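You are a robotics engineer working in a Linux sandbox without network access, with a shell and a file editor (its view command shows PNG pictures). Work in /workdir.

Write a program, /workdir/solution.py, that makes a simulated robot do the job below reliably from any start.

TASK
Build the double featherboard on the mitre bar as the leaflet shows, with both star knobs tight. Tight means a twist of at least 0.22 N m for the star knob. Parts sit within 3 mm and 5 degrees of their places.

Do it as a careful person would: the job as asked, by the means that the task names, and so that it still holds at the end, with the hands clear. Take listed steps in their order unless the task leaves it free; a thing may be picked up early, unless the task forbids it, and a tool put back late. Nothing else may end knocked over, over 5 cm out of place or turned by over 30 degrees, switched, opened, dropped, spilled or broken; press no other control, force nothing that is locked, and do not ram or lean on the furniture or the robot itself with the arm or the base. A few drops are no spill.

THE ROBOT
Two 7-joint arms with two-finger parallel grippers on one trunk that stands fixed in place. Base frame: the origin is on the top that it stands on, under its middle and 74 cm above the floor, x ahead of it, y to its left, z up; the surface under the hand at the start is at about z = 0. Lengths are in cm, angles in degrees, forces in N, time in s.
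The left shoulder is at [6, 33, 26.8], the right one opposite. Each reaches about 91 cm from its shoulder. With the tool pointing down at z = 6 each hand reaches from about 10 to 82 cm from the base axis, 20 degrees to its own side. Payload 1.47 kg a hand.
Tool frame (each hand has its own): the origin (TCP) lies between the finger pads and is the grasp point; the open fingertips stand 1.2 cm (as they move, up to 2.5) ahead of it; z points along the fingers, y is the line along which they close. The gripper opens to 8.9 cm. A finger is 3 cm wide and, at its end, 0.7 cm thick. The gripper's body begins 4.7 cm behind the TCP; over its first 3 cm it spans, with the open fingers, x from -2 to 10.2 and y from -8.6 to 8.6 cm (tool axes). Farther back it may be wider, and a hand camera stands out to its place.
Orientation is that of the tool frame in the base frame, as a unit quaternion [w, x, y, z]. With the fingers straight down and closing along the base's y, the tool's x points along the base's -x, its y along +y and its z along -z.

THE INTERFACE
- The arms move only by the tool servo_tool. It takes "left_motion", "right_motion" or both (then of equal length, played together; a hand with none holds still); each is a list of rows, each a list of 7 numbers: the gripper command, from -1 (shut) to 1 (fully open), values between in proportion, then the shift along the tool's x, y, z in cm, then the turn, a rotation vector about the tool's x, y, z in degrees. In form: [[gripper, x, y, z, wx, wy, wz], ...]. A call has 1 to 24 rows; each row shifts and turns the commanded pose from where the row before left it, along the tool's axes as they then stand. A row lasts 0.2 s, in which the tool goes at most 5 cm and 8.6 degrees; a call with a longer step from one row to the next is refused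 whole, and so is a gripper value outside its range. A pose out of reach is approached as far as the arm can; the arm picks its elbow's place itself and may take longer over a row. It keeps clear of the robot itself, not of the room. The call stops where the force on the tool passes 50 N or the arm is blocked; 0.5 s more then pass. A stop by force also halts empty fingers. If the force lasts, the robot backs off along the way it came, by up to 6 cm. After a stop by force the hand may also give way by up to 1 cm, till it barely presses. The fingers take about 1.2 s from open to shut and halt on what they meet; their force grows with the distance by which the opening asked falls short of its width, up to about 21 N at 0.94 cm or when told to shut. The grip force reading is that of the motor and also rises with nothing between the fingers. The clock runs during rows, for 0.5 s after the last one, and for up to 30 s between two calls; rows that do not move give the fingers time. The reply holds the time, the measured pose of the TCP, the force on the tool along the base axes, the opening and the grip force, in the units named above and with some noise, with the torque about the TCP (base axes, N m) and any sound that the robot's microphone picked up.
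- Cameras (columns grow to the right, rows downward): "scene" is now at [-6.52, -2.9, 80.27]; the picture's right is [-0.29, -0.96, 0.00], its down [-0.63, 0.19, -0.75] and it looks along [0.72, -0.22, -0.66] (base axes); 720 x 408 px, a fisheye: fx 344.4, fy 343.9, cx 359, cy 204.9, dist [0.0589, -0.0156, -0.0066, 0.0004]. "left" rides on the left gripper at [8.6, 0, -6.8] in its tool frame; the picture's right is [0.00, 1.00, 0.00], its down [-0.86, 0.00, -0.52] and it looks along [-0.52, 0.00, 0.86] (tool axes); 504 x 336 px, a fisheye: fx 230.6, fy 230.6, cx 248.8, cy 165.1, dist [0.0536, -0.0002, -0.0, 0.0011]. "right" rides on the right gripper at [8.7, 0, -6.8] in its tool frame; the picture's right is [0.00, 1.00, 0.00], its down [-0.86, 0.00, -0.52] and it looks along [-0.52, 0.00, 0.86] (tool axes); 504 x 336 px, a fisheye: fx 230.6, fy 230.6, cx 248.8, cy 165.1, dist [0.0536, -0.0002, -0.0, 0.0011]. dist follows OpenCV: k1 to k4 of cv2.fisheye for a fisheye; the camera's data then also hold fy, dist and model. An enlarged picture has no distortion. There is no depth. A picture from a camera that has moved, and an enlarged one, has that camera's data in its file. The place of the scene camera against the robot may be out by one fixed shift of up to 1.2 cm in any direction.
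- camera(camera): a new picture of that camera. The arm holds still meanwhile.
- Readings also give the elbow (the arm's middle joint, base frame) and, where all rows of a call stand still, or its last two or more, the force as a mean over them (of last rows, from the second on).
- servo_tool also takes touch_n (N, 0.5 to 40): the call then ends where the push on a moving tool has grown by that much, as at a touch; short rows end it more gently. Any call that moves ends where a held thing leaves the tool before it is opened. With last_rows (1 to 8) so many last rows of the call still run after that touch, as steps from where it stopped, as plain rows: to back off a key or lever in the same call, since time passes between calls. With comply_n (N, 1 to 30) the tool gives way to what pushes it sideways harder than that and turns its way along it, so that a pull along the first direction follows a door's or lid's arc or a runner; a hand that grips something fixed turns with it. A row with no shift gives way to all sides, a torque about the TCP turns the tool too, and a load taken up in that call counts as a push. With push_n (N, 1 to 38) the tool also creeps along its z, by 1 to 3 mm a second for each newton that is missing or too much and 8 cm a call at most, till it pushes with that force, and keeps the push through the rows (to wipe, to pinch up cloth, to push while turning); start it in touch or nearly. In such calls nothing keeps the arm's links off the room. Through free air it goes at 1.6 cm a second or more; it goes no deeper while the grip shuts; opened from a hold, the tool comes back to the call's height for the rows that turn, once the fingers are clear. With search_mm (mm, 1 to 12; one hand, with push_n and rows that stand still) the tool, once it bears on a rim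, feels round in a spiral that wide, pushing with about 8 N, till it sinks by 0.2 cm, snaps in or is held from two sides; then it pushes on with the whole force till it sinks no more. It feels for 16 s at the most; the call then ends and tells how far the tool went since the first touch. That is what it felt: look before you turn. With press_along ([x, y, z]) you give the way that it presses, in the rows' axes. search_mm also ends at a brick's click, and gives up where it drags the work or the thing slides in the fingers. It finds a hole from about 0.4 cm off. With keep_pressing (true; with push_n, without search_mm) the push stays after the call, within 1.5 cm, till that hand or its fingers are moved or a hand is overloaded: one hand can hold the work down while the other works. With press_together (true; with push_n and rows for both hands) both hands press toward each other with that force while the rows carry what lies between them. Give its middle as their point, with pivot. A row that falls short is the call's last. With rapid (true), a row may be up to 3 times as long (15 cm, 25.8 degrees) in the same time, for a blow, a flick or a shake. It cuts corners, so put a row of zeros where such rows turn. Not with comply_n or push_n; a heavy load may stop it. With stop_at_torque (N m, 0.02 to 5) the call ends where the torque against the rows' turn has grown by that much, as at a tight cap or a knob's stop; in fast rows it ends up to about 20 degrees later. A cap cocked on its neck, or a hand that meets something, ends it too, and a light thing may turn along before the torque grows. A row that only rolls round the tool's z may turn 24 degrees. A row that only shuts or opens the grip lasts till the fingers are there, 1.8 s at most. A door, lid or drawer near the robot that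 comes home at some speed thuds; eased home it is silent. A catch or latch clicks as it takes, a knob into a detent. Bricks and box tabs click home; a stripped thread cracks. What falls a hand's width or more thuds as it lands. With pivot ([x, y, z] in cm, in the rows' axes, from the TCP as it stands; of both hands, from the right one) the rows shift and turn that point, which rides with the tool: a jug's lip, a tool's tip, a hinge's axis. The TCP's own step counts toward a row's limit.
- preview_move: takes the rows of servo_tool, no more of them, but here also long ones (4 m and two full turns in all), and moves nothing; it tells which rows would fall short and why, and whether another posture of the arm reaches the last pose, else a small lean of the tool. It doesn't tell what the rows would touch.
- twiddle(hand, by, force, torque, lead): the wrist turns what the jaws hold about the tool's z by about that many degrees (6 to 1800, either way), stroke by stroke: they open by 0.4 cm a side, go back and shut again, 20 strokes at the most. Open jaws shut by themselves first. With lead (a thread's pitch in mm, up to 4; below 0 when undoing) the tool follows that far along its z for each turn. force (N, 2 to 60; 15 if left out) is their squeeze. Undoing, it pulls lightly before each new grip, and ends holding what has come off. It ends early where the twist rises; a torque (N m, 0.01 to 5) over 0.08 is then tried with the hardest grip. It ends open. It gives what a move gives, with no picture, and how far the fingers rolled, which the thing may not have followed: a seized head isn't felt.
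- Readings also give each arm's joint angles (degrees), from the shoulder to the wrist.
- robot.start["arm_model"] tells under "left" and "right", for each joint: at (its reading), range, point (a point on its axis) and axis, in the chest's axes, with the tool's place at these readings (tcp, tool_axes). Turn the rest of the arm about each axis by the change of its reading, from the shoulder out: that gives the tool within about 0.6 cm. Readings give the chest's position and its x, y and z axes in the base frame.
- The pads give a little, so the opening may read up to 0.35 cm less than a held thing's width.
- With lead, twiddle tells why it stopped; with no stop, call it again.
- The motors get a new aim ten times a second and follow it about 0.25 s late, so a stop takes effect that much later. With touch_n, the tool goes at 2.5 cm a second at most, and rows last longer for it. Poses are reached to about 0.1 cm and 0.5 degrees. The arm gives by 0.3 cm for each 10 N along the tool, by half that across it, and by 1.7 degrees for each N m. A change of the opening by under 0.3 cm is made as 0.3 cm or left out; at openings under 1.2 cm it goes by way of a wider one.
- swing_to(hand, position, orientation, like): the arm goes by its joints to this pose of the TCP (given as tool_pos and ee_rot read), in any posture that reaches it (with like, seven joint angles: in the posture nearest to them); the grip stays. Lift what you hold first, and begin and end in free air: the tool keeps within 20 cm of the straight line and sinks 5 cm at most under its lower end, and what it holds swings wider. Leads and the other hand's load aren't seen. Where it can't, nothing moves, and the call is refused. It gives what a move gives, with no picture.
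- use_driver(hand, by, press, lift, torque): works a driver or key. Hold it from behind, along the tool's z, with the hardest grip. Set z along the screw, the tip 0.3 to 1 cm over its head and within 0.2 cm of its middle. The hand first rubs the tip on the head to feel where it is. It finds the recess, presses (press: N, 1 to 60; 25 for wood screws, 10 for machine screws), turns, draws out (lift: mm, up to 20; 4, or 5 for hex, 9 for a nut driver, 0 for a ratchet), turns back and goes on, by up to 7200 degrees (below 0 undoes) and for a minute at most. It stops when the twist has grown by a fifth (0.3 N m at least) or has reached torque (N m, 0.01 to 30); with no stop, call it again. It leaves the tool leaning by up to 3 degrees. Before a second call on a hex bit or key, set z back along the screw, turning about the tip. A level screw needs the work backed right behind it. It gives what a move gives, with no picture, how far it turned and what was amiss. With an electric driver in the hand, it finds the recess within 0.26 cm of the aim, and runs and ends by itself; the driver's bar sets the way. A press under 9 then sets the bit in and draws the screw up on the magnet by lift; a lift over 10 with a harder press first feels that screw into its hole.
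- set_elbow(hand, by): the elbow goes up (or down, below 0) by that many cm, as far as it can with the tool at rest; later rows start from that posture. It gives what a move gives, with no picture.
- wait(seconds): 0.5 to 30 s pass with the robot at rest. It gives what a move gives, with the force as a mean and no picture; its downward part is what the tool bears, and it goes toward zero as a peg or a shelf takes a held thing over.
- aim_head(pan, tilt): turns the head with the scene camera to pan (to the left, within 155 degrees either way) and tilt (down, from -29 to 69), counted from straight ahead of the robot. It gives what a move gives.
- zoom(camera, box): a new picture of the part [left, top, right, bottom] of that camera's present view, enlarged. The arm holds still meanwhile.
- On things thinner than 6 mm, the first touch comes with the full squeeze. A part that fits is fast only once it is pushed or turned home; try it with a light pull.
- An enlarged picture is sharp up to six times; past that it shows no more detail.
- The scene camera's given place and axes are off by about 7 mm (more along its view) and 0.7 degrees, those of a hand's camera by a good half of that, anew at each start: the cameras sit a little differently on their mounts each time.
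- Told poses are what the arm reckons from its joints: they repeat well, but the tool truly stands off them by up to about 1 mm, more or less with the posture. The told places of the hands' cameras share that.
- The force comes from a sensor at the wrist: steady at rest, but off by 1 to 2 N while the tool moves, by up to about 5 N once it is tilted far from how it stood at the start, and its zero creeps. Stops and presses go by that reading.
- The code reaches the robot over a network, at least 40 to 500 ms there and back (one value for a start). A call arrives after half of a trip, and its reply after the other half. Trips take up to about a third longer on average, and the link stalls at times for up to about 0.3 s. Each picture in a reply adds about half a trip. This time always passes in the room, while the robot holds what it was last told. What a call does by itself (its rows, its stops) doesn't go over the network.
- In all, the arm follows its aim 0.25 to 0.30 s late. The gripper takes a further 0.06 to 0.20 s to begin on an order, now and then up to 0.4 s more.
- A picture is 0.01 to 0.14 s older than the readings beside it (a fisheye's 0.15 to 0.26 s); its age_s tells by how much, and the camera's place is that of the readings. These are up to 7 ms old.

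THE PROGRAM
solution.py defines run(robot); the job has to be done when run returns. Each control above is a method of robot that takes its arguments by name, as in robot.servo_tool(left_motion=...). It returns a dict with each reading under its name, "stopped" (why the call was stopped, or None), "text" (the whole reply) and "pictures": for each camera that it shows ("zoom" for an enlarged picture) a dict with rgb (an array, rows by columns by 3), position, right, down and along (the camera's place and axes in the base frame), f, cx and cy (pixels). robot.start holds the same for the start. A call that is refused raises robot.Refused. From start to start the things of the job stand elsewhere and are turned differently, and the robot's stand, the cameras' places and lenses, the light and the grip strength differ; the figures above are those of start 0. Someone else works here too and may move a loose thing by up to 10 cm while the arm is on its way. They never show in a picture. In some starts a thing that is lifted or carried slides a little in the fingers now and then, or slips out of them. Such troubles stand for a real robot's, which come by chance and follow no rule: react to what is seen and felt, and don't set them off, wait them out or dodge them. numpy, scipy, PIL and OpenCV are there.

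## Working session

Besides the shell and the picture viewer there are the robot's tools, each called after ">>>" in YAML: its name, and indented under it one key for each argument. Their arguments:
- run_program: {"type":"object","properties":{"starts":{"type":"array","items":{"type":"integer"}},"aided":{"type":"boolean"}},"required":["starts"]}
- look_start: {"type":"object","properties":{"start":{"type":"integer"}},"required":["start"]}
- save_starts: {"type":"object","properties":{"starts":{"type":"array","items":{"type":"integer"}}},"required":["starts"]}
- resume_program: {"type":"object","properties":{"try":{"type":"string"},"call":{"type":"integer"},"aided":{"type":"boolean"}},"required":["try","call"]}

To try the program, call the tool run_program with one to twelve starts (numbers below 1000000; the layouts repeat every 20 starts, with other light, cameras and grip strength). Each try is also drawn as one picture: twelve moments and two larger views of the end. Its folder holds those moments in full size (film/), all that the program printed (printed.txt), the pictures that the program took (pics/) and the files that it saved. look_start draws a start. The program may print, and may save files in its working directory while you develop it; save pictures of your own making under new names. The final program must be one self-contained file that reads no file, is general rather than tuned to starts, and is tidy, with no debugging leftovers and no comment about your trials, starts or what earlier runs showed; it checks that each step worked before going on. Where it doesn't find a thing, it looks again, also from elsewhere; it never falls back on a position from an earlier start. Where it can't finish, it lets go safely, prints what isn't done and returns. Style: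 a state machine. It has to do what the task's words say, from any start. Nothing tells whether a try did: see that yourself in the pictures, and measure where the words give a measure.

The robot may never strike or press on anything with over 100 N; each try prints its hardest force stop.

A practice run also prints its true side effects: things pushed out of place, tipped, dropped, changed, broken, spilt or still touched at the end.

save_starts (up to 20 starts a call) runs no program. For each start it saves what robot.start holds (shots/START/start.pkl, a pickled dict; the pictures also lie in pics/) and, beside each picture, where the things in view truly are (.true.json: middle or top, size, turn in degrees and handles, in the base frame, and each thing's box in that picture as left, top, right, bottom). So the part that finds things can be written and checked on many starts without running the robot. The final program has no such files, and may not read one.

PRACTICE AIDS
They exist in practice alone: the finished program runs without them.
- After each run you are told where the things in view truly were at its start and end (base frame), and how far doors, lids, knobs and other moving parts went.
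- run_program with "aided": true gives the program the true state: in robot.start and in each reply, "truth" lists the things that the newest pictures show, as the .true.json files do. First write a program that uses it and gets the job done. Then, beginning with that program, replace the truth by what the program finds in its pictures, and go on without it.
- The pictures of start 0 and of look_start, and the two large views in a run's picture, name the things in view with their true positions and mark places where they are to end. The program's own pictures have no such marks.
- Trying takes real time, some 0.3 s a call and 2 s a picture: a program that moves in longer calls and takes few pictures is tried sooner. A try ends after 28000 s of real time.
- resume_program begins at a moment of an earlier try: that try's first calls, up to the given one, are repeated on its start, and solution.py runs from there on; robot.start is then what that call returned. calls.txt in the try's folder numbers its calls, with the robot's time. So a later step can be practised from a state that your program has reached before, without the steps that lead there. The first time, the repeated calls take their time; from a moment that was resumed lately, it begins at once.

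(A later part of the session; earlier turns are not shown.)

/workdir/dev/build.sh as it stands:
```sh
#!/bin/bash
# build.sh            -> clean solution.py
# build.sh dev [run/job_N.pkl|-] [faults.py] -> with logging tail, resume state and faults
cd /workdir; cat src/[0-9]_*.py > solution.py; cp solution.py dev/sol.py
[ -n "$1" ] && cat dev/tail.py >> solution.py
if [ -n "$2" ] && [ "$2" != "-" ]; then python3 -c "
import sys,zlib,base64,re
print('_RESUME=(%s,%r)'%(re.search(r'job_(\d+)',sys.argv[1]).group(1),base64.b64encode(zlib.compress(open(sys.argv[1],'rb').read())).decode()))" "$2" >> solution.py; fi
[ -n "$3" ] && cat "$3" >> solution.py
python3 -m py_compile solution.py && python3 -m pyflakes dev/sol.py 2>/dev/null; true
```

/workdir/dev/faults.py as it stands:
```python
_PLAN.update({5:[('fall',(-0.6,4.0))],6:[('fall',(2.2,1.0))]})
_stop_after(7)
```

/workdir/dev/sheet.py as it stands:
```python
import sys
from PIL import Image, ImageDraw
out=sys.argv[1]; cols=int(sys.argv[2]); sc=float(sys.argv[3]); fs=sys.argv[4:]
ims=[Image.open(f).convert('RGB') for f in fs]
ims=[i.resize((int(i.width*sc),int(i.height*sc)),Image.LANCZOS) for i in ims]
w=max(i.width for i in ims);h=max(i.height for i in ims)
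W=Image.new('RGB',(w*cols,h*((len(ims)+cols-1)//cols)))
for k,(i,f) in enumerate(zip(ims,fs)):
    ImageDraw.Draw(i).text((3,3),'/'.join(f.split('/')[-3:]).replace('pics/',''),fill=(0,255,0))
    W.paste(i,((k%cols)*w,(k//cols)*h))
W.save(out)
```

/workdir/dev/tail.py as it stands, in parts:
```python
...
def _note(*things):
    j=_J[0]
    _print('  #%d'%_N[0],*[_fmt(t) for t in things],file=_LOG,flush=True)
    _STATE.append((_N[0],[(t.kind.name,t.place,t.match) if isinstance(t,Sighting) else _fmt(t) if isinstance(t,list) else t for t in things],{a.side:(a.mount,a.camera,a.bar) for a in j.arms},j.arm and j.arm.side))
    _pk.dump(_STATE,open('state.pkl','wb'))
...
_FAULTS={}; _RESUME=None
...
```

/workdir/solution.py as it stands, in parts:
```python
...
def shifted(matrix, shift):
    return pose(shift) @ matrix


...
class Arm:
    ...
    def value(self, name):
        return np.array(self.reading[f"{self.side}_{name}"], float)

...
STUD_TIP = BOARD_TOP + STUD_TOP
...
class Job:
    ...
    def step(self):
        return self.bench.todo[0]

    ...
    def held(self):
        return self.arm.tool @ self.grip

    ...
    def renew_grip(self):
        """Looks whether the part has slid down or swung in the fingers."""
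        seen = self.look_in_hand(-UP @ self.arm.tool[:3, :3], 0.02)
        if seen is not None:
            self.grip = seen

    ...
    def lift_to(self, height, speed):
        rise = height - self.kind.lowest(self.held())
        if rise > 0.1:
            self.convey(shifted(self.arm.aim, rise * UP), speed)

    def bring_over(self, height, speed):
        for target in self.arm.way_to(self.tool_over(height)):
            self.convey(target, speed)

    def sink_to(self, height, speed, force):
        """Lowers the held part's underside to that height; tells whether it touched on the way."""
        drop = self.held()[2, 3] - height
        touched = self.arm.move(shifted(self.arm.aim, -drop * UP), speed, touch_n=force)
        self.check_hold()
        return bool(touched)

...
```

>>> run_program:
  starts: [5200,5201,5202,5203,5204,5205,5206,5207,5208,5214]

```text
start 5200: the program ran to its end; ended at 1059 s after 467 calls; force stops 0; side effects: none; picture: runs/031_start5200/film.png
truly, at the start (base frame, cm): walnut comb middle [41.7, 26.3, 2.8], turned -86.0 degrees; maple comb middle [41.7, -22.8, 2.8], turned -93.0 degrees; clamp strap middle [40.5, 2.0, 3.2], turned -90.0 degrees; spacer middle [31.5, 22.0, 3.1], turned -90.0 degrees; thick washer middle [25.0, 22.0, 3.3], turned -90.0 degrees; spacer middle [31.5, 28.0, 3.1], turned -90.0 degrees; thick washer middle [25.0, 28.0, 3.3], turned -90.0 degrees; star knob middle [29.5, -18.0, 3.4], turned -90.0 degrees; star knob middle [29.5, -25.5, 3.4], turned -90.0 degrees; featherboard leaflet middle [63.6, 7.9, 13.3], turned -88.0 degrees; featherboard kit board middle [34.5, 2.0, 1.8], turned -90.0 degrees; mitre bar middle [28.5, 2.0, 6.1], turned -90.0 degrees
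truly, at the end (base frame, cm): walnut comb middle [29.7, 1.2, 3.7], turned -89.0 degrees; maple comb middle [29.6, 1.2, 7.5], turned -89.0 degrees; clamp strap middle [28.4, 2.0, 8.7], turned -89.0 degrees; spacer middle [28.6, -2.5, 5.6], turned -89.0 degrees; thick washer middle [28.6, -2.6, 9.2], turned -88.0 degrees; spacer middle [28.4, 6.5, 5.6], turned -89.0 degrees; thick washer middle [28.4, 6.5, 9.2], turned -48.0 degrees; star knob middle [28.4, 6.4, 10.8], turned 107.0 degrees; star knob middle [28.6, -2.6, 10.8], turned 103.0 degrees; mitre bar middle [28.5, 1.9, 6.1], turned -89.0 degrees; featherboard kit board middle [34.5, 2.0, 1.8], turned -90.0 degrees; featherboard leaflet middle [63.6, 7.9, 13.3], turned -88.0 degrees
walnut comb fitted
spacer fitted
spacer fitted
maple comb fitted
clamp strap fitted
thick washer fitted
the thick washer does not go onto the studs
the thick washer does not lie as it seemed
the thick washer has moved
thick washer fitted
star knob fitted
star knob fitted
the featherboard is built

start 5201: the program ran to its end; ended at 940 s after 405 calls; force stops 0; side effects: none; picture: runs/031_start5201/film.png
truly, at the start (base frame, cm): walnut comb middle [41.7, 21.3, 2.8], turned -86.0 degrees; maple comb middle [41.7, -27.8, 2.8], turned -93.0 degrees; clamp strap middle [40.5, -3.0, 3.2], turned -90.0 degrees; spacer middle [31.5, 17.0, 3.1], turned -90.0 degrees; thick washer middle [25.0, 17.0, 3.3], turned -90.0 degrees; spacer middle [31.5, 23.0, 3.1], turned -90.0 degrees; thick washer middle [25.0, 23.0, 3.3], turned -90.0 degrees; star knob middle [29.5, -23.0, 3.4], turned -90.0 degrees; star knob middle [29.5, -30.5, 3.4], turned -90.0 degrees; mitre bar middle [28.5, -3.0, 6.1],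 turned -90.0 degrees; featherboard kit board middle [34.5, -3.0, 1.8], turned -90.0 degrees; featherboard leaflet middle [64.1, 7.0, 13.3], turned -91.0 degrees
truly, at the end (base frame, cm): walnut comb middle [29.7, -3.8, 3.7], turned -89.0 degrees; maple comb middle [29.6, -3.8, 7.5], turned -89.0 degrees; clamp strap middle [28.4, -2.9, 8.7], turned -89.0 degrees; spacer middle [28.5, -7.5, 5.6], turned -89.0 degrees; thick washer middle [28.6, -7.5, 9.2], turned -88.0 degrees; spacer middle [28.4, 1.5, 5.6], turned -89.0 degrees; thick washer middle [28.4, 1.6, 9.2], turned -90.0 degrees; star knob middle [28.4, 1.5, 10.8], turned 105.0 degrees; star knob middle [28.6, -7.5, 10.8], turned 104.0 degrees; mitre bar middle [28.5, -3.0, 6.1], turned -89.0 degrees; featherboard kit board middle [34.5, -3.0, 1.8], turned -90.0 degrees; featherboard leaflet middle [64.1, 7.0, 13.3], turned -91.0 degrees
walnut comb fitted
spacer fitted
spacer fitted
the maple comb does not lie as it seemed
the maple comb has moved
maple comb fitted
clamp strap fitted
thick washer fitted
thick washer fitted
star knob fitted
star knob fitted
the featherboard is built

start 5202: the program ran to its end; ended at 912 s after 376 calls; force stops 0; side effects: none; picture: runs/031_start5202/film.png
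truly, at the start (base frame, cm): walnut comb middle [41.7, 21.3, 2.8], turned -86.0 degrees; maple comb middle [41.7, -27.8, 2.8], turned -93.0 degrees; clamp strap middle [40.5, -3.0, 3.2], turned -90.0 degrees; spacer middle [31.5, 17.0, 3.1], turned -90.0 degrees; thick washer middle [25.0, 17.0, 3.3], turned -90.0 degrees; spacer middle [31.5, 23.0, 3.1], turned -90.0 degrees; thick washer middle [25.0, 23.0, 3.3], turned -90.0 degrees; star knob middle [29.5, -23.0, 3.4], turned -90.0 degrees; star knob middle [29.5, -30.5, 3.4], turned -90.0 degrees; mitre bar middle [28.5, -3.0, 6.1], turned -90.0 degrees; featherboard kit board middle [34.5, -3.0, 1.8], turned -90.0 degrees; featherboard leaflet middle [62.9, -11.4, 13.3], turned -91.0 degrees
truly, at the end (base frame, cm): walnut comb middle [29.7, -3.7, 3.7], turned -89.0 degrees; maple comb middle [29.7, -3.8, 7.5], turned -89.0 degrees; clamp strap middle [28.4, -2.9, 8.7], turned -89.0 degrees; spacer middle [28.6, -7.5, 5.6], turned -90.0 degrees; thick washer middle [28.5, -7.5, 9.2], turned -89.0 degrees; spacer middle [28.4, 1.5, 5.6], turned -89.0 degrees; thick washer middle [28.4, 1.5, 9.2], turned -89.0 degrees; star knob middle [28.4, 1.5, 10.8], turned 107.0 degrees; star knob middle [28.6, -7.5, 10.8], turned 104.0 degrees; mitre bar middle [28.5, -3.0, 6.1], turned -89.0 degrees; featherboard kit board middle [34.5, -3.0, 1.8], turned -90.0 degrees; featherboard leaflet middle [62.9, -11.4, 13.3], turned -91.0 degrees
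walnut comb fitted
spacer fitted
spacer fitted
maple comb fitted
clamp strap fitted
thick washer fitted
thick washer fitted
star knob fitted
star knob fitted
the featherboard is built

start 5203: the program ran to its end; ended at 877 s after 395 calls; force stops 0; side effects: none; picture: runs/031_start5203/film.png
truly, at the start (base frame, cm): walnut comb middle [41.8, 31.3, 2.8], turned -86.0 degrees; maple comb middle [41.7, -17.9, 2.8], turned -93.0 degrees; clamp strap middle [40.5, 7.0, 3.2], turned -90.0 degrees; spacer middle [31.5, 27.0, 3.1], turned -90.0 degrees; thick washer middle [25.0, 27.0, 3.3], turned -90.0 degrees; spacer middle [31.5, 33.0, 3.1], turned -90.0 degrees; thick washer middle [25.0, 33.0, 3.3], turned -90.0 degrees; star knob middle [29.5, -13.0, 3.4], turned -90.0 degrees; star knob middle [29.5, -20.5, 3.4], turned -90.0 degrees; featherboard leaflet middle [62.8, 8.5, 13.3], turned -90.0 degrees; featherboard kit board middle [34.5, 7.0, 1.8], turned -90.0 degrees; mitre bar middle [28.5, 7.0, 6.1], turned -90.0 degrees
truly, at the end (base frame, cm): walnut comb middle [29.7, 6.2, 3.7], turned -89.0 degrees; maple comb middle [29.6, 6.2, 7.5], turned -89.0 degrees; clamp strap middle [28.4, 7.0, 8.7], turned -89.0 degrees; spacer middle [28.5, 2.5, 5.6], turned -88.0 degrees; thick washer middle [28.6, 2.5, 9.2], turned -107.0 degrees; spacer middle [28.4, 11.5, 5.6], turned -89.0 degrees; thick washer middle [28.4, 11.5, 9.2], turned -67.0 degrees; star knob middle [28.4, 11.5, 10.8], turned 105.0 degrees; star knob middle [28.6, 2.5, 10.8], turned 101.0 degrees; mitre bar middle [28.5, 7.0, 6.1], turned -89.0 degrees; featherboard kit board middle [34.5, 7.0, 1.8], turned -90.0 degrees; featherboard leaflet middle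 [62.8, 8.5, 13.3], turned -90.0 degrees
walnut comb fitted
spacer fitted
spacer fitted
maple comb fitted
clamp strap fitted
thick washer fitted
thick washer fitted
star knob fitted
star knob fitted
the featherboard is built

start 5204: the program ran to its end; ended at 813 s after 376 calls; force stops 0; side effects: none; picture: runs/031_start5204/film.png
truly, at the start (base frame, cm): walnut comb middle [41.8, 21.3, 2.8], turned -86.0 degrees; maple comb middle [41.7, -27.9, 2.8], turned -93.0 degrees; clamp strap middle [40.5, -3.0, 3.2], turned -90.0 degrees; spacer middle [31.5, 17.0, 3.1], turned -90.0 degrees; thick washer middle [25.0, 17.0, 3.3], turned -90.0 degrees; spacer middle [31.5, 23.0, 3.1], turned -90.0 degrees; thick washer middle [25.0, 23.0, 3.3], turned -90.0 degrees; star knob middle [29.5, -23.0, 3.4], turned -90.0 degrees; star knob middle [29.5, -30.5, 3.4], turned -90.0 degrees; mitre bar middle [28.5, -3.0, 6.1], turned -90.0 degrees; featherboard kit board middle [34.5, -3.0, 1.8], turned -90.0 degrees; featherboard leaflet middle [62.9, -2.7, 13.3], turned -91.0 degrees
truly, at the end (base frame, cm): walnut comb middle [29.7, -3.9, 3.7], turned -89.0 degrees; maple comb middle [29.7, -3.8, 7.5], turned -89.0 degrees; clamp strap middle [28.4, -3.1, 8.7], turned -89.0 degrees; spacer middle [28.5, -7.6, 5.6], turned -89.0 degrees; thick washer middle [28.5, -7.6, 9.2], turned -90.0 degrees; spacer middle [28.4, 1.4, 5.6], turned -89.0 degrees; thick washer middle [28.4, 1.4, 9.2], turned -91.0 degrees; star knob middle [28.4, 1.4, 10.8], turned 106.0 degrees; star knob middle [28.6, -7.6, 10.8], turned 104.0 degrees; mitre bar middle [28.5, -3.1, 6.1], turned -89.0 degrees; featherboard kit board middle [34.5, -3.0, 1.8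], turned -90.0 degrees; featherboard leaflet middle [62.9, -2.7, 13.3], turned -91.0 degrees
walnut comb fitted
spacer fitted
spacer fitted
maple comb fitted
clamp strap fitted
thick washer fitted
thick washer fitted
star knob fitted
star knob fitted
the featherboard is built

start 5205: the program ran to its end; ended at 856 s after 375 calls; force stops 0; side effects: none; picture: runs/031_start5205/film.png
truly, at the start (base frame, cm): walnut comb middle [41.8, 26.3, 2.8], turned -86.0 degrees; maple comb middle [41.7, -22.9, 2.8], turned -93.0 degrees; clamp strap middle [40.5, 2.0, 3.2], turned -90.0 degrees; spacer middle [31.5, 22.0, 3.1], turned -90.0 degrees; thick washer middle [25.0, 22.0, 3.3], turned -90.0 degrees; spacer middle [31.5, 28.0, 3.1], turned -90.0 degrees; thick washer middle [25.0, 28.0, 3.3], turned -90.0 degrees; star knob middle [29.5, -18.0, 3.4], turned -90.0 degrees; star knob middle [29.5, -25.5, 3.4], turned -90.0 degrees; featherboard leaflet middle [63.5, 0.5, 13.3], turned -92.0 degrees; featherboard kit board middle [34.5, 2.0, 1.8], turned -90.0 degrees; mitre bar middle [28.5, 2.0, 6.1], turned -90.0 degrees
truly, at the end (base frame, cm): walnut comb middle [29.7, 1.2, 3.7], turned -89.0 degrees; maple comb middle [29.6, 1.2, 7.5], turned -89.0 degrees; clamp strap middle [28.4, 2.0, 8.7], turned -89.0 degrees; spacer middle [28.5, -2.4, 5.6], turned -89.0 degrees; thick washer middle [28.6, -2.5, 9.2], turned -89.0 degrees; spacer middle [28.4, 6.5, 5.6], turned -89.0 degrees; thick washer middle [28.4, 6.5, 9.2], turned -109.0 degrees; star knob middle [28.4, 6.5, 10.8], turned 106.0 degrees; star knob middle [28.6, -2.5, 10.8], turned 103.0 degrees; mitre bar middle [28.5, 2.0, 6.1], turned -89.0 degrees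; featherboard kit board middle [34.5, 2.0, 1.8], turned -90.0 degrees; featherboard leaflet middle [63.5, 0.5, 13.3], turned -92.0 degrees
walnut comb fitted
spacer fitted
spacer fitted
maple comb fitted
clamp strap fitted
thick washer fitted
thick washer fitted
star knob fitted
star knob fitted
the featherboard is built

start 5206: the program ran to its end; ended at 829 s after 374 calls; force stops 0; side effects: none; picture: runs/031_start5206/film.png
truly, at the start (base frame, cm): walnut comb middle [41.7, 21.3, 2.8], turned -86.0 degrees; maple comb middle [41.7, -27.8, 2.8], turned -93.0 degrees; clamp strap middle [40.5, -3.0, 3.2], turned -90.0 degrees; spacer middle [31.5, 17.0, 3.1], turned -90.0 degrees; thick washer middle [25.0, 17.0, 3.3], turned -90.0 degrees; spacer middle [31.5, 23.0, 3.1], turned -90.0 degrees; thick washer middle [25.0, 23.0, 3.3], turned -90.0 degrees; star knob middle [29.5, -23.0, 3.4], turned -90.0 degrees; star knob middle [29.5, -30.5, 3.4], turned -90.0 degrees; mitre bar middle [28.5, -3.0, 6.1], turned -90.0 degrees; featherboard kit board middle [34.5, -3.0, 1.8], turned -90.0 degrees; featherboard leaflet middle [63.3, 4.0, 13.3], turned -93.0 degrees
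truly, at the end (base frame, cm): walnut comb middle [29.7, -3.9, 3.7], turned -89.0 degrees; maple comb middle [29.7, -3.8, 7.5], turned -89.0 degrees; clamp strap middle [28.5, -3.1, 8.7], turned -89.0 degrees; spacer middle [28.6, -7.6, 5.6], turned -89.0 degrees; thick washer middle [28.6, -7.6, 9.2], turned -91.0 degrees; spacer middle [28.5, 1.4, 5.6], turned -89.0 degrees; thick washer middle [28.4, 1.4, 9.2], turned -88.0 degrees; star knob middle [28.4, 1.4, 10.8], turned 105.0 degrees; star knob middle [28.6, -7.6, 10.8], turned 102.0 degrees; mitre bar middle [28.5, -3.1, 6.1], turned -89.0 degrees; featherboard kit board middle [34.5, -3.0, 1.8], turned -90.0 degrees; featherboard leaflet middle [63.3, 4.0, 13.3], turned -93.0 degrees
walnut comb fitted
spacer fitted
spacer fitted
maple comb fitted
clamp strap fitted
thick washer fitted
thick washer fitted
star knob fitted
star knob fitted
the featherboard is built

start 5207: the program ran to its end; ended at 866 s after 385 calls; force stops 0; side effects: none; picture: runs/031_start5207/film.png
truly, at the start (base frame, cm): walnut comb middle [41.8, 21.3, 2.8], turned -86.0 degrees; maple comb middle [41.7, -27.9, 2.8], turned -93.0 degrees; clamp strap middle [40.5, -3.0, 3.2], turned -90.0 degrees; spacer middle [31.5, 17.0, 3.1], turned -90.0 degrees; thick washer middle [25.0, 17.0, 3.3], turned -90.0 degrees; spacer middle [31.5, 23.0, 3.1], turned -90.0 degrees; thick washer middle [25.0, 23.0, 3.3], turned -90.0 degrees; star knob middle [29.5, -23.0, 3.4], turned -90.0 degrees; star knob middle [29.5, -30.5, 3.4], turned -90.0 degrees; mitre bar middle [28.5, -3.0, 6.1], turned -90.0 degrees; featherboard kit board middle [34.5, -3.0, 1.8], turned -90.0 degrees; featherboard leaflet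 middle [64.0, -2.1, 13.3], turned -91.0 degrees
truly, at the end (base frame, cm): walnut comb middle [29.6, -3.9, 3.7], turned -89.0 degrees; maple comb middle [29.6, -3.9, 7.5], turned -89.0 degrees; clamp strap middle [28.4, -3.0, 8.7], turned -89.0 degrees; spacer middle [28.5, -7.5, 5.6], turned -89.0 degrees; thick washer middle [28.5, -7.6, 9.2], turned -93.0 degrees; spacer middle [28.4, 1.4, 5.6], turned -89.0 degrees; thick washer middle [28.4, 1.4, 9.2], turned -90.0 degrees; star knob middle [28.4, 1.4, 10.8], turned 106.0 degrees; star knob middle [28.6, -7.6, 10.8], turned 104.0 degrees; mitre bar middle [28.5, -3.1, 6.1], turned -89.0 degrees; featherboard kit board middle [34.5, -3.0, 1.8], turned -90.0 degrees; featherboard leaflet middle [64.0, -2.1, 13.3], turned -91.0 degrees
walnut comb fitted
spacer fitted
spacer fitted
the maple comb does not lie as it seemed
the maple comb has moved
maple comb fitted
clamp strap fitted
thick washer fitted
thick washer fitted
star knob fitted
star knob fitted
the featherboard is built

start 5208: the program ran to its end; ended at 809 s after 374 calls; force stops 0; side effects: none; picture: runs/031_start5208/film.png
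truly, at the start (base frame, cm): walnut comb middle [41.7, 16.3, 2.8], turned -86.0 degrees; maple comb middle [41.7, -32.8, 2.8], turned -93.0 degrees; clamp strap middle [40.5, -8.0, 3.2], turned -90.0 degrees; spacer middle [31.5, 12.0, 3.1], turned -90.0 degrees; thick washer middle [25.0, 12.0, 3.3], turned -90.0 degrees; spacer middle [31.5, 18.0, 3.1], turned -90.0 degrees; thick washer middle [25.0, 18.0, 3.3], turned -90.0 degrees; star knob middle [29.5, -28.0, 3.4], turned -90.0 degrees; star knob middle [29.5, -35.5, 3.4], turned -90.0 degrees; featherboard leaflet middle [63.1, -6.7, 13.3], turned -86.0 degrees; featherboard kit board middle [34.5, -8.0, 1.8], turned -90.0 degrees; mitre bar middle [28.5, -8.0, 6.1], turned -90.0 degrees
truly, at the end (base frame, cm): walnut comb middle [29.7, -8.8, 3.7], turned -89.0 degrees; maple comb middle [29.7, -8.7, 7.5], turned -89.0 degrees; clamp strap middle [28.5, -8.0, 8.7], turned -89.0 degrees; spacer middle [28.5, -12.4, 5.6], turned -90.0 degrees; thick washer middle [28.6, -12.4, 9.2], turned -87.0 degrees; spacer middle [28.5, -3.4, 5.6], turned -89.0 degrees; thick washer middle [28.5, -3.5, 9.2], turned -88.0 degrees; star knob middle [28.4, -3.5, 10.8], turned 107.0 degrees; star knob middle [28.6, -12.5, 10.8], turned 102.0 degrees; mitre bar middle [28.5, -8.0, 6.1], turned -89.0 degrees; featherboard kit board middle [34.5, -8.0, 1.8], turned -90.0 degrees; featherboard leaflet middle [63.1, -6.7, 13.3], turned -86.0 degrees
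walnut comb fitted
spacer fitted
spacer fitted
maple comb fitted
clamp strap fitted
thick washer fitted
thick washer fitted
star knob fitted
star knob fitted
the featherboard is built

start 5214: the program ran to its end; ended at 909 s after 392 calls; force stops 0; side effects: none; picture: runs/031_start5214/film.png
truly, at the start (base frame, cm): walnut comb middle [41.7, 11.3, 2.8], turned -86.0 degrees; maple comb middle [41.7, -37.8, 2.8], turned -93.0 degrees; clamp strap middle [40.5, -13.0, 3.2], turned -90.0 degrees; spacer middle [31.5, 7.0, 3.1], turned -90.0 degrees; thick washer middle [25.0, 7.0, 3.3], turned -90.0 degrees; spacer middle [31.5, 13.0, 3.1], turned -90.0 degrees; thick washer middle [25.0, 13.0, 3.3], turned -90.0 degrees; star knob middle [29.5, -33.0, 3.4], turned -90.0 degrees; star knob middle [29.5, -40.5, 3.4], turned -90.0 degrees; mitre bar middle [28.5, -13.0, 6.1], turned -90.0 degrees; featherboard kit board middle [34.5, -13.0, 1.8], turned -90.0 degrees; featherboard leaflet middle [63.4, -14.9, 13.3], turned -92.0 degrees
truly, at the end (base frame, cm): walnut comb middle [29.7, -13.8, 3.7], turned -89.0 degrees; maple comb middle [29.7, -13.7, 7.5], turned -89.0 degrees; clamp strap middle [28.4, -13.0, 8.7], turned -89.0 degrees; spacer middle [28.5, -17.4, 5.6], turned -89.0 degrees; thick washer middle [28.6, -17.4, 9.2], turned -86.0 degrees; spacer middle [28.4, -8.5, 5.6], turned -89.0 degrees; thick washer middle [28.4, -8.5, 9.2], turned -89.0 degrees; star knob middle [28.4, -8.5, 10.8], turned 106.0 degrees; star knob middle [28.6, -17.5, 10.8], turned 104.0 degrees; mitre bar middle [28.5, -13.0, 6.1], turned -89.0 degrees; featherboard kit board middle [34.5, -13.0, 1.8], turned -90.0 degrees; featherboard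 leaflet middle [63.4, -14.9, 13.3], turned -92.0 degrees
the walnut comb does not lie as it seemed
the walnut comb has moved
walnut comb fitted
spacer fitted
spacer fitted
maple comb fitted
clamp strap fitted
thick washer fitted
thick washer fitted
star knob fitted
star knob fitted
the featherboard is built
```

```bash
cd /workdir; ls runs/031_start5200 runs/031_start5200/pics | tr '\n' ' ' | sed 's/[0-9]*_[a-z]*\.json//g' ; echo; awk '$1+0>=270 && $1+0<=400' runs/031_start5200/calls.txt | awk '{printf "%s:%s:%s ", $1,$2,substr($4,1,5)}'
```

```text
runs/031_start5200: calls.txt film film.png pics printed.txt solution.py  runs/031_start5200/pics:  000_left.png  000_right.png  000_scene.png  002_scene.png  003_zoom.png  008_zoom.png  012_zoom.png  016_zoom.png  020_zoom.png  024_zoom.png  028_zoom.png  033_zoom.png  037_zoom.png  041_zoom.png  045_zoom.png  049_zoom.png  053_zoom.png  057_scene.png  058_zoom.png  059_zoom.png  060_zoom.png  065_zoom.png  070_zoom.png  076_zoom.png  081_zoom.png  090_zoom.png  103_zoom.png  104_zoom.png  108_zoom.png  114_zoom.png  119_zoom.png  127_zoom.png  139_zoom.png  140_zoom.png  145_zoom.png  151_zoom.png  155_zoom.png  163_zoom.png  175_zoom.png  176_zoom.png  183_zoom.png  187_zoom.png  193_zoom.png  197_zoom.png  205_zoom.png  217_zoom.png  218_zoom.png  222_zoom.png  227_zoom.png  232_zoom.png  237_zoom.png  247_zoom.png  248_zoom.png  254_zoom.png  259_zoom.png  264_zoom.png  268_zoom.png  276_zoom.png  287_zoom.png  288_zoom.png  292_zoom.png  297_zoom.png  302_zoom.png  309_zoom.png  314_zoom.png  320_zoom.png  325_zoom.png  330_zoom.png  336_zoom.png  341_zoom.png  346_zoom.png  364_zoom.png  369_zoom.png  374_zoom.png  375_zoom.png  378_zoom.png  383_zoom.png  387_zoom.png  395_zoom.png  400_zoom.png  405_zoom.png  416_zoom.png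  417_zoom.png  423_zoom.png  427_zoom.png  432_zoom.png  436_zoom.png  444_zoom.png  469_zoom.png  470_zoom.png  474_zoom.png  479_zoom.png  483_zoom.png  490_zoom.png  516_zoom.png 
270:470.9:zoom 271:472.2:servo 272:475.6:servo 273:477.2:servo 274:478.5:servo 275:478.8:zoom 276:480.1:servo 277:483.7:servo 278:485.3:servo 279:486.5:servo 280:486.8:zoom 281:488.2:servo 282:491.8:servo 283:493.4:servo 284:494.7:servo 285:495.0:zoom 286:496.6:servo 287:499.4:servo 288:500.9:servo 289:502.1:servo 290:502.3:zoom 291:503.8:servo 292:507.4:servo 293:509.1:servo 294:510.4:servo 295:510.6:zoom 296:512.1:servo 297:515.0:servo 298:516.4:servo 299:517.7:servo 300:518.0:zoom 301:519.5:servo 302:522.4:servo 303:523.8:servo 304:525.3:servo 305:525.6:zoom 306:527.1:servo 307:529.8:servo 308:531.2:servo 309:532.7:servo 310:534.5:servo 311:536.7:servo 312:538.0:servo 313:540.0:swing 314:541.8:servo 315:544.7:servo 316:546.1:servo 317:547.2:servo 318:550.1:servo 319:552.0:servo 320:554.4:swing 321:556.3:servo 322:556.5:zoom 323:558.9:servo 324:560.1:servo 325:563.6:servo 326:564.9:servo 327:565.1:zoom 328:567.9:servo 329:569.0:swing 330:570.9:servo 331:571.1:zoom 332:571.6:zoom 333:574.6:swing 334:576.6:servo 335:577.0:zoom 336:579.5:servo 337:580.8:servo 338:584.5:servo 339:585.8:servo 340:586.1:zoom 341:588.1:servo 342:590.7:servo 343:592.4:servo 344:592.6:zoom 345:594.4:servo 346:595.9:servo 347:598.0:servo 348:599.7:servo 349:601.8:servo 350:603.0:servo 351:603.4:zoom 352:604.7:servo 353:607.7:servo 354:609.2:servo 355:610.4:servo 356:610.7:zoom 357:612.0:servo 358:615.1:servo 359:616.6:servo 360:617.8:servo 361:618.0:zoom 362:619.3:servo 363:622.8:servo 364:624.6:servo 365:626.1:servo 366:627.1:servo 367:628.8:servo 368:630.7:servo 369:631.9:servo 370:633.2:servo 371:633.5:zoom 372:633.9:zoom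 373:635.4:servo 374:637.3:swing 375:639.4:swing 376:640.6:servo 377:641.8:servo 378:642.1:zoom 379:643.7:servo 380:645.6:swing 381:646.8:servo 382:647.1:zoom 383:649.5:servo 384:650.7:servo 385:654.2:servo 386:655.4:servo 387:655.7:zoom 388:657.4:servo 389:660.1:servo 390:661.8:servo 391:662.0:zoom 392:663.8:servo 393:665.3:servo 394:666.8:servo 395:668.5:servo 396:671.5:servo 397:672.8:servo 398:673.1:zoom 399:674.6:servo 400:677.4:servo 
```

View /workdir/runs/031_start5200/film.png

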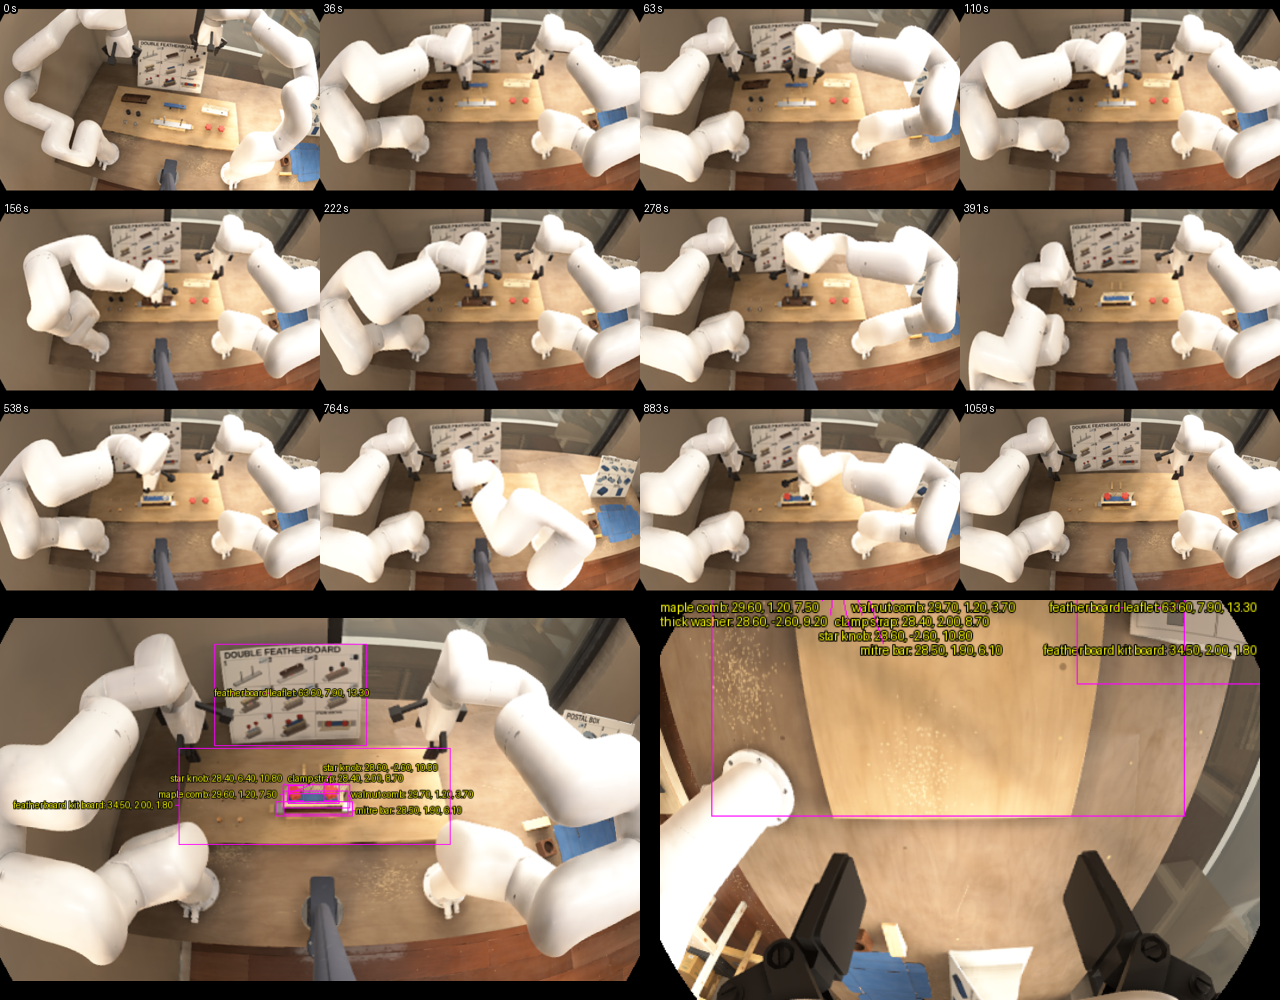

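```bash
cd /workdir/runs/031_start5200/pics && python3 ../../../dev/sheet.py /tmp/w.png 5 0.62 288_zoom.png 292_zoom.png 297_zoom.png 302_zoom.png 309_zoom.png 314_zoom.png 320_zoom.png 325_zoom.png 330_zoom.png 336_zoom.png 341_zoom.png 346_zoom.png 364_zoom.png 369_zoom.png 375_zoom.png 383_zoom.png 387_zoom.png 395_zoom.png 400_zoom.png 405_zoom.png; cat 309_zoom.json
```

```text
{"position": [28.69, -3.54, 18.91], "right": [-1.0, 0.0028, 0.0021], "down": [0.0035, 0.753, 0.658], "along": [0.0003, 0.658, -0.7531], "f": 1492.9, "cx": 233.6, "cy": -64.7, "age_s": 0.211}
```

View /tmp/w.png

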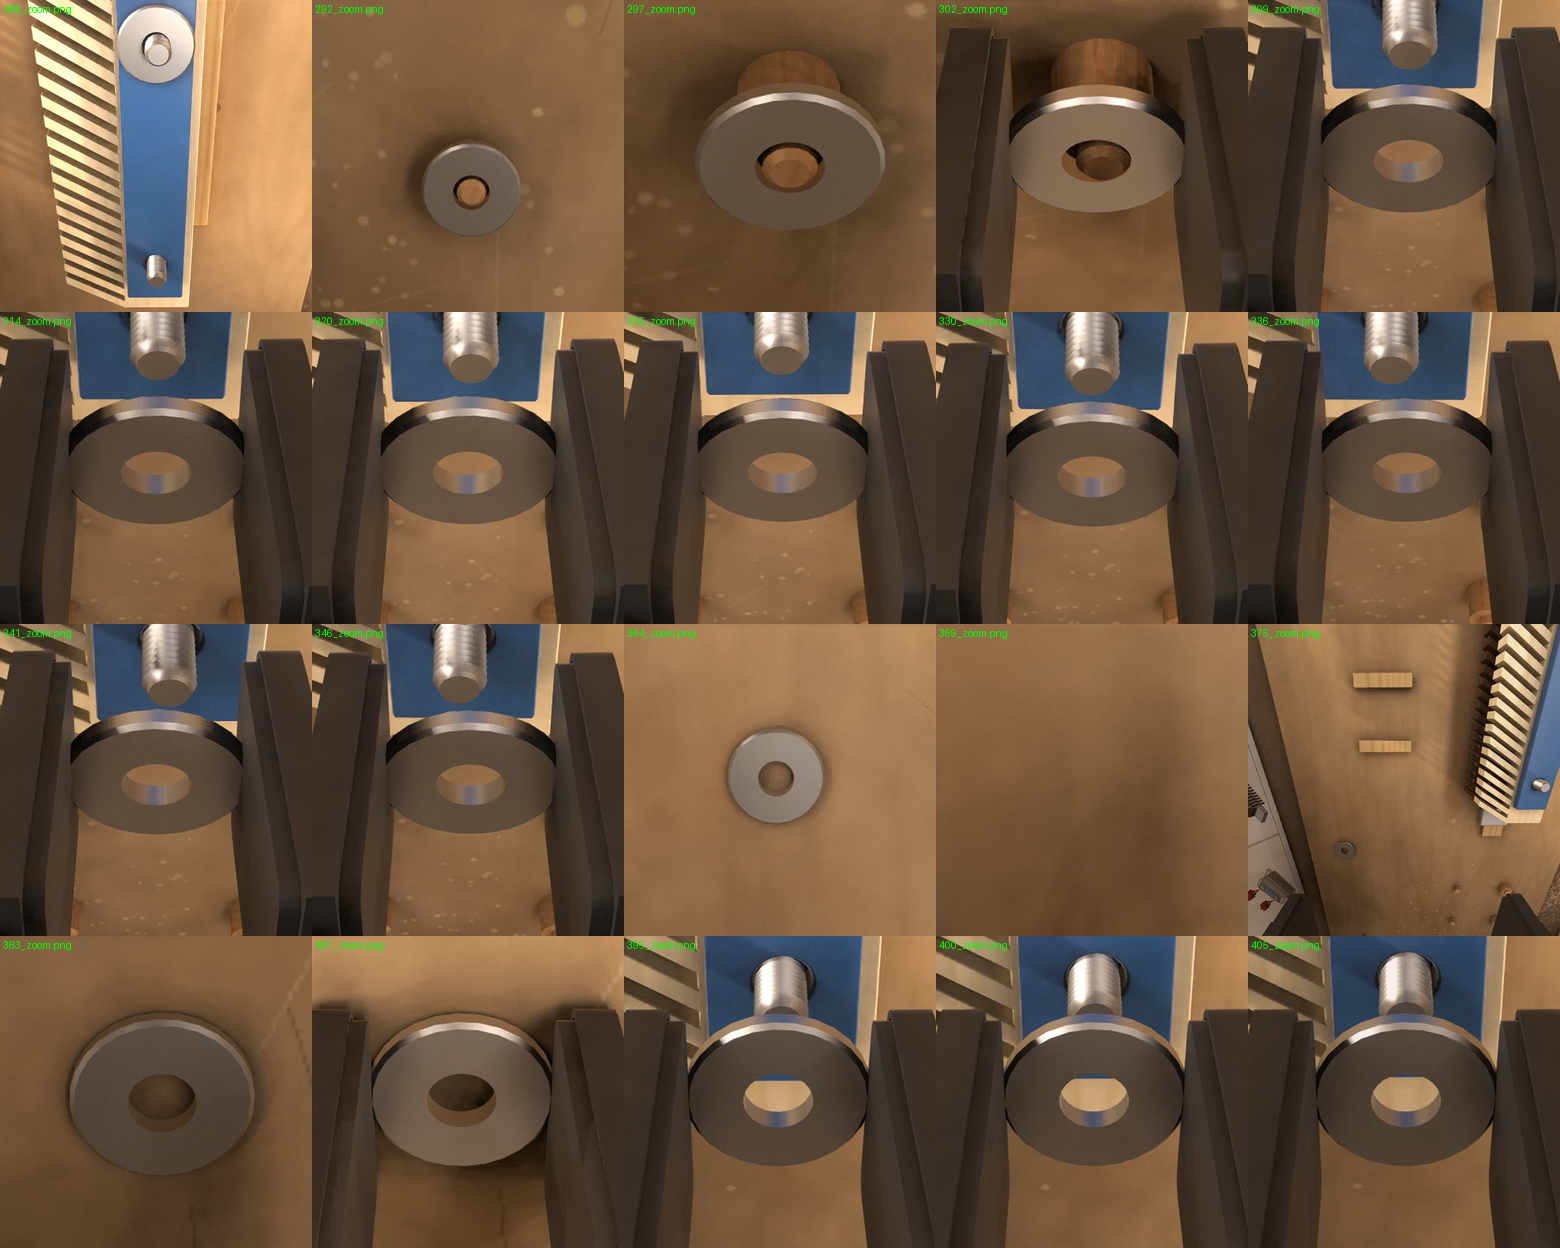

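```bash
cd /workdir/dev && cat > f.py <<'E'
def _enter(j):
    j.renew_grip(); arm=j.arm; bar=arm.bar
    for force in (5.0,9.0):
      for axis in (0,1):
        for d in np.arange(-0.28,0.29,0.04):
            o=np.zeros(3); o[axis]=d; arm.bar=shifted(bar,o)
            j.bring_over(STUD_TIP+0.6,3.0); f0=arm.value('ft_force'); p0=j.held()[:3,3]
            t=j.sink_to(STUD_TIP-0.8,0.7,force)
            _note('SCAN',force,axis,d,t,j.held()[2,3]-STUD_TIP,'dF',arm.value('ft_force')-f0,'p',p0[:2]-(bar@j.step.place)[:2,3],'dp',j.held()[:2,3]-p0[:2])
            j.lift_to(STUD_TIP+0.6,3.0)
        arm.bar=bar; j.bring_over(STUD_TIP+1.5,3.0); j.renew_grip()
    _FAULTS.pop('enter')
_FAULTS['enter']=_enter
_FAULTS['choose']=lambda j: j.finish if len(j.bench.fitted)>=6 else None
E
cd .. && dev/build.sh dev runs/013_start0/job_243.pkl dev/f.py
```

```text
(no output)
```

>>> resume_program:
  try: "runs/013_start0"
  call: 243
  aided: true

```text
start 0: the program crashed; ended at 797 s after 257 calls; force stops 0; side effects: fb washer0 is still touched; picture: runs/032_start0/film.png
truly, at the start (base frame, cm): walnut comb middle [41.7, 26.3, 2.8], turned -86.0 degrees; maple comb middle [41.7, -22.8, 2.8], turned -93.0 degrees; clamp strap middle [40.5, 2.0, 3.2], turned -90.0 degrees; spacer middle [31.5, 22.0, 3.1], turned -90.0 degrees; thick washer middle [25.0, 22.0, 3.3], turned -90.0 degrees; spacer middle [31.5, 28.0, 3.1], turned -90.0 degrees; thick washer middle [25.0, 28.0, 3.3], turned -90.0 degrees; star knob middle [29.5, -18.0, 3.4], turned -90.0 degrees; star knob middle [29.5, -25.5, 3.4], turned -90.0 degrees; mitre bar middle [28.5, 2.0, 6.1], turned -90.0 degrees; featherboard kit board middle [34.5, 2.0, 1.8], turned -90.0 degrees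; featherboard leaflet middle [63.6, 7.9, 13.3], turned -88.0 degrees
truly, at the end (base frame, cm): walnut comb middle [29.7, 1.3, 3.7], turned -90.0 degrees; maple comb middle [29.7, 1.2, 7.5], turned -90.0 degrees; clamp strap middle [28.5, 2.1, 8.7], turned -90.0 degrees; thick washer middle [28.6, -2.4, 11.8], turned -68.0 degrees; thick washer middle [25.0, 28.0, 3.3], turned -90.0 degrees; star knob middle [29.5, -18.0, 3.4], turned -90.0 degrees; star knob middle [29.5, -25.5, 3.4], turned -90.0 degrees; mitre bar middle [28.5, 2.1, 6.1], turned -90.0 degrees; featherboard kit board middle [34.5, 2.0, 1.8], turned -90.0 degrees; featherboard leaflet middle [63.6, 7.9, 13.3], turned -88.0 degrees
Traceback (most recent call last):
  File "solution.py", line 1226, in run
    state = state()
  File "solution.py", line 1751, in g
    return (hook and hook(self)) or f(self)
                                    ~^^^^^^
  File "solution.py", line 1548, in miss
    raise Setback(f"the {self.kind.name} does not go onto the studs")
<run_path>.Setback: the thick washer does not go onto the studs

During handling of the above exception, another exception occurred:

Traceback (most recent call last):
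  File "solution.py", line 1775, in run
    _J[0]=j; j.run(); print('max left elbow y',s.elbow)
             ~~~~~^^
  File "solution.py", line 1227, in run
    except self.setbacks as setback:
           ^^^^^^^^^^^^^
AttributeError: 'Job' object has no attribute 'setbacks'
```

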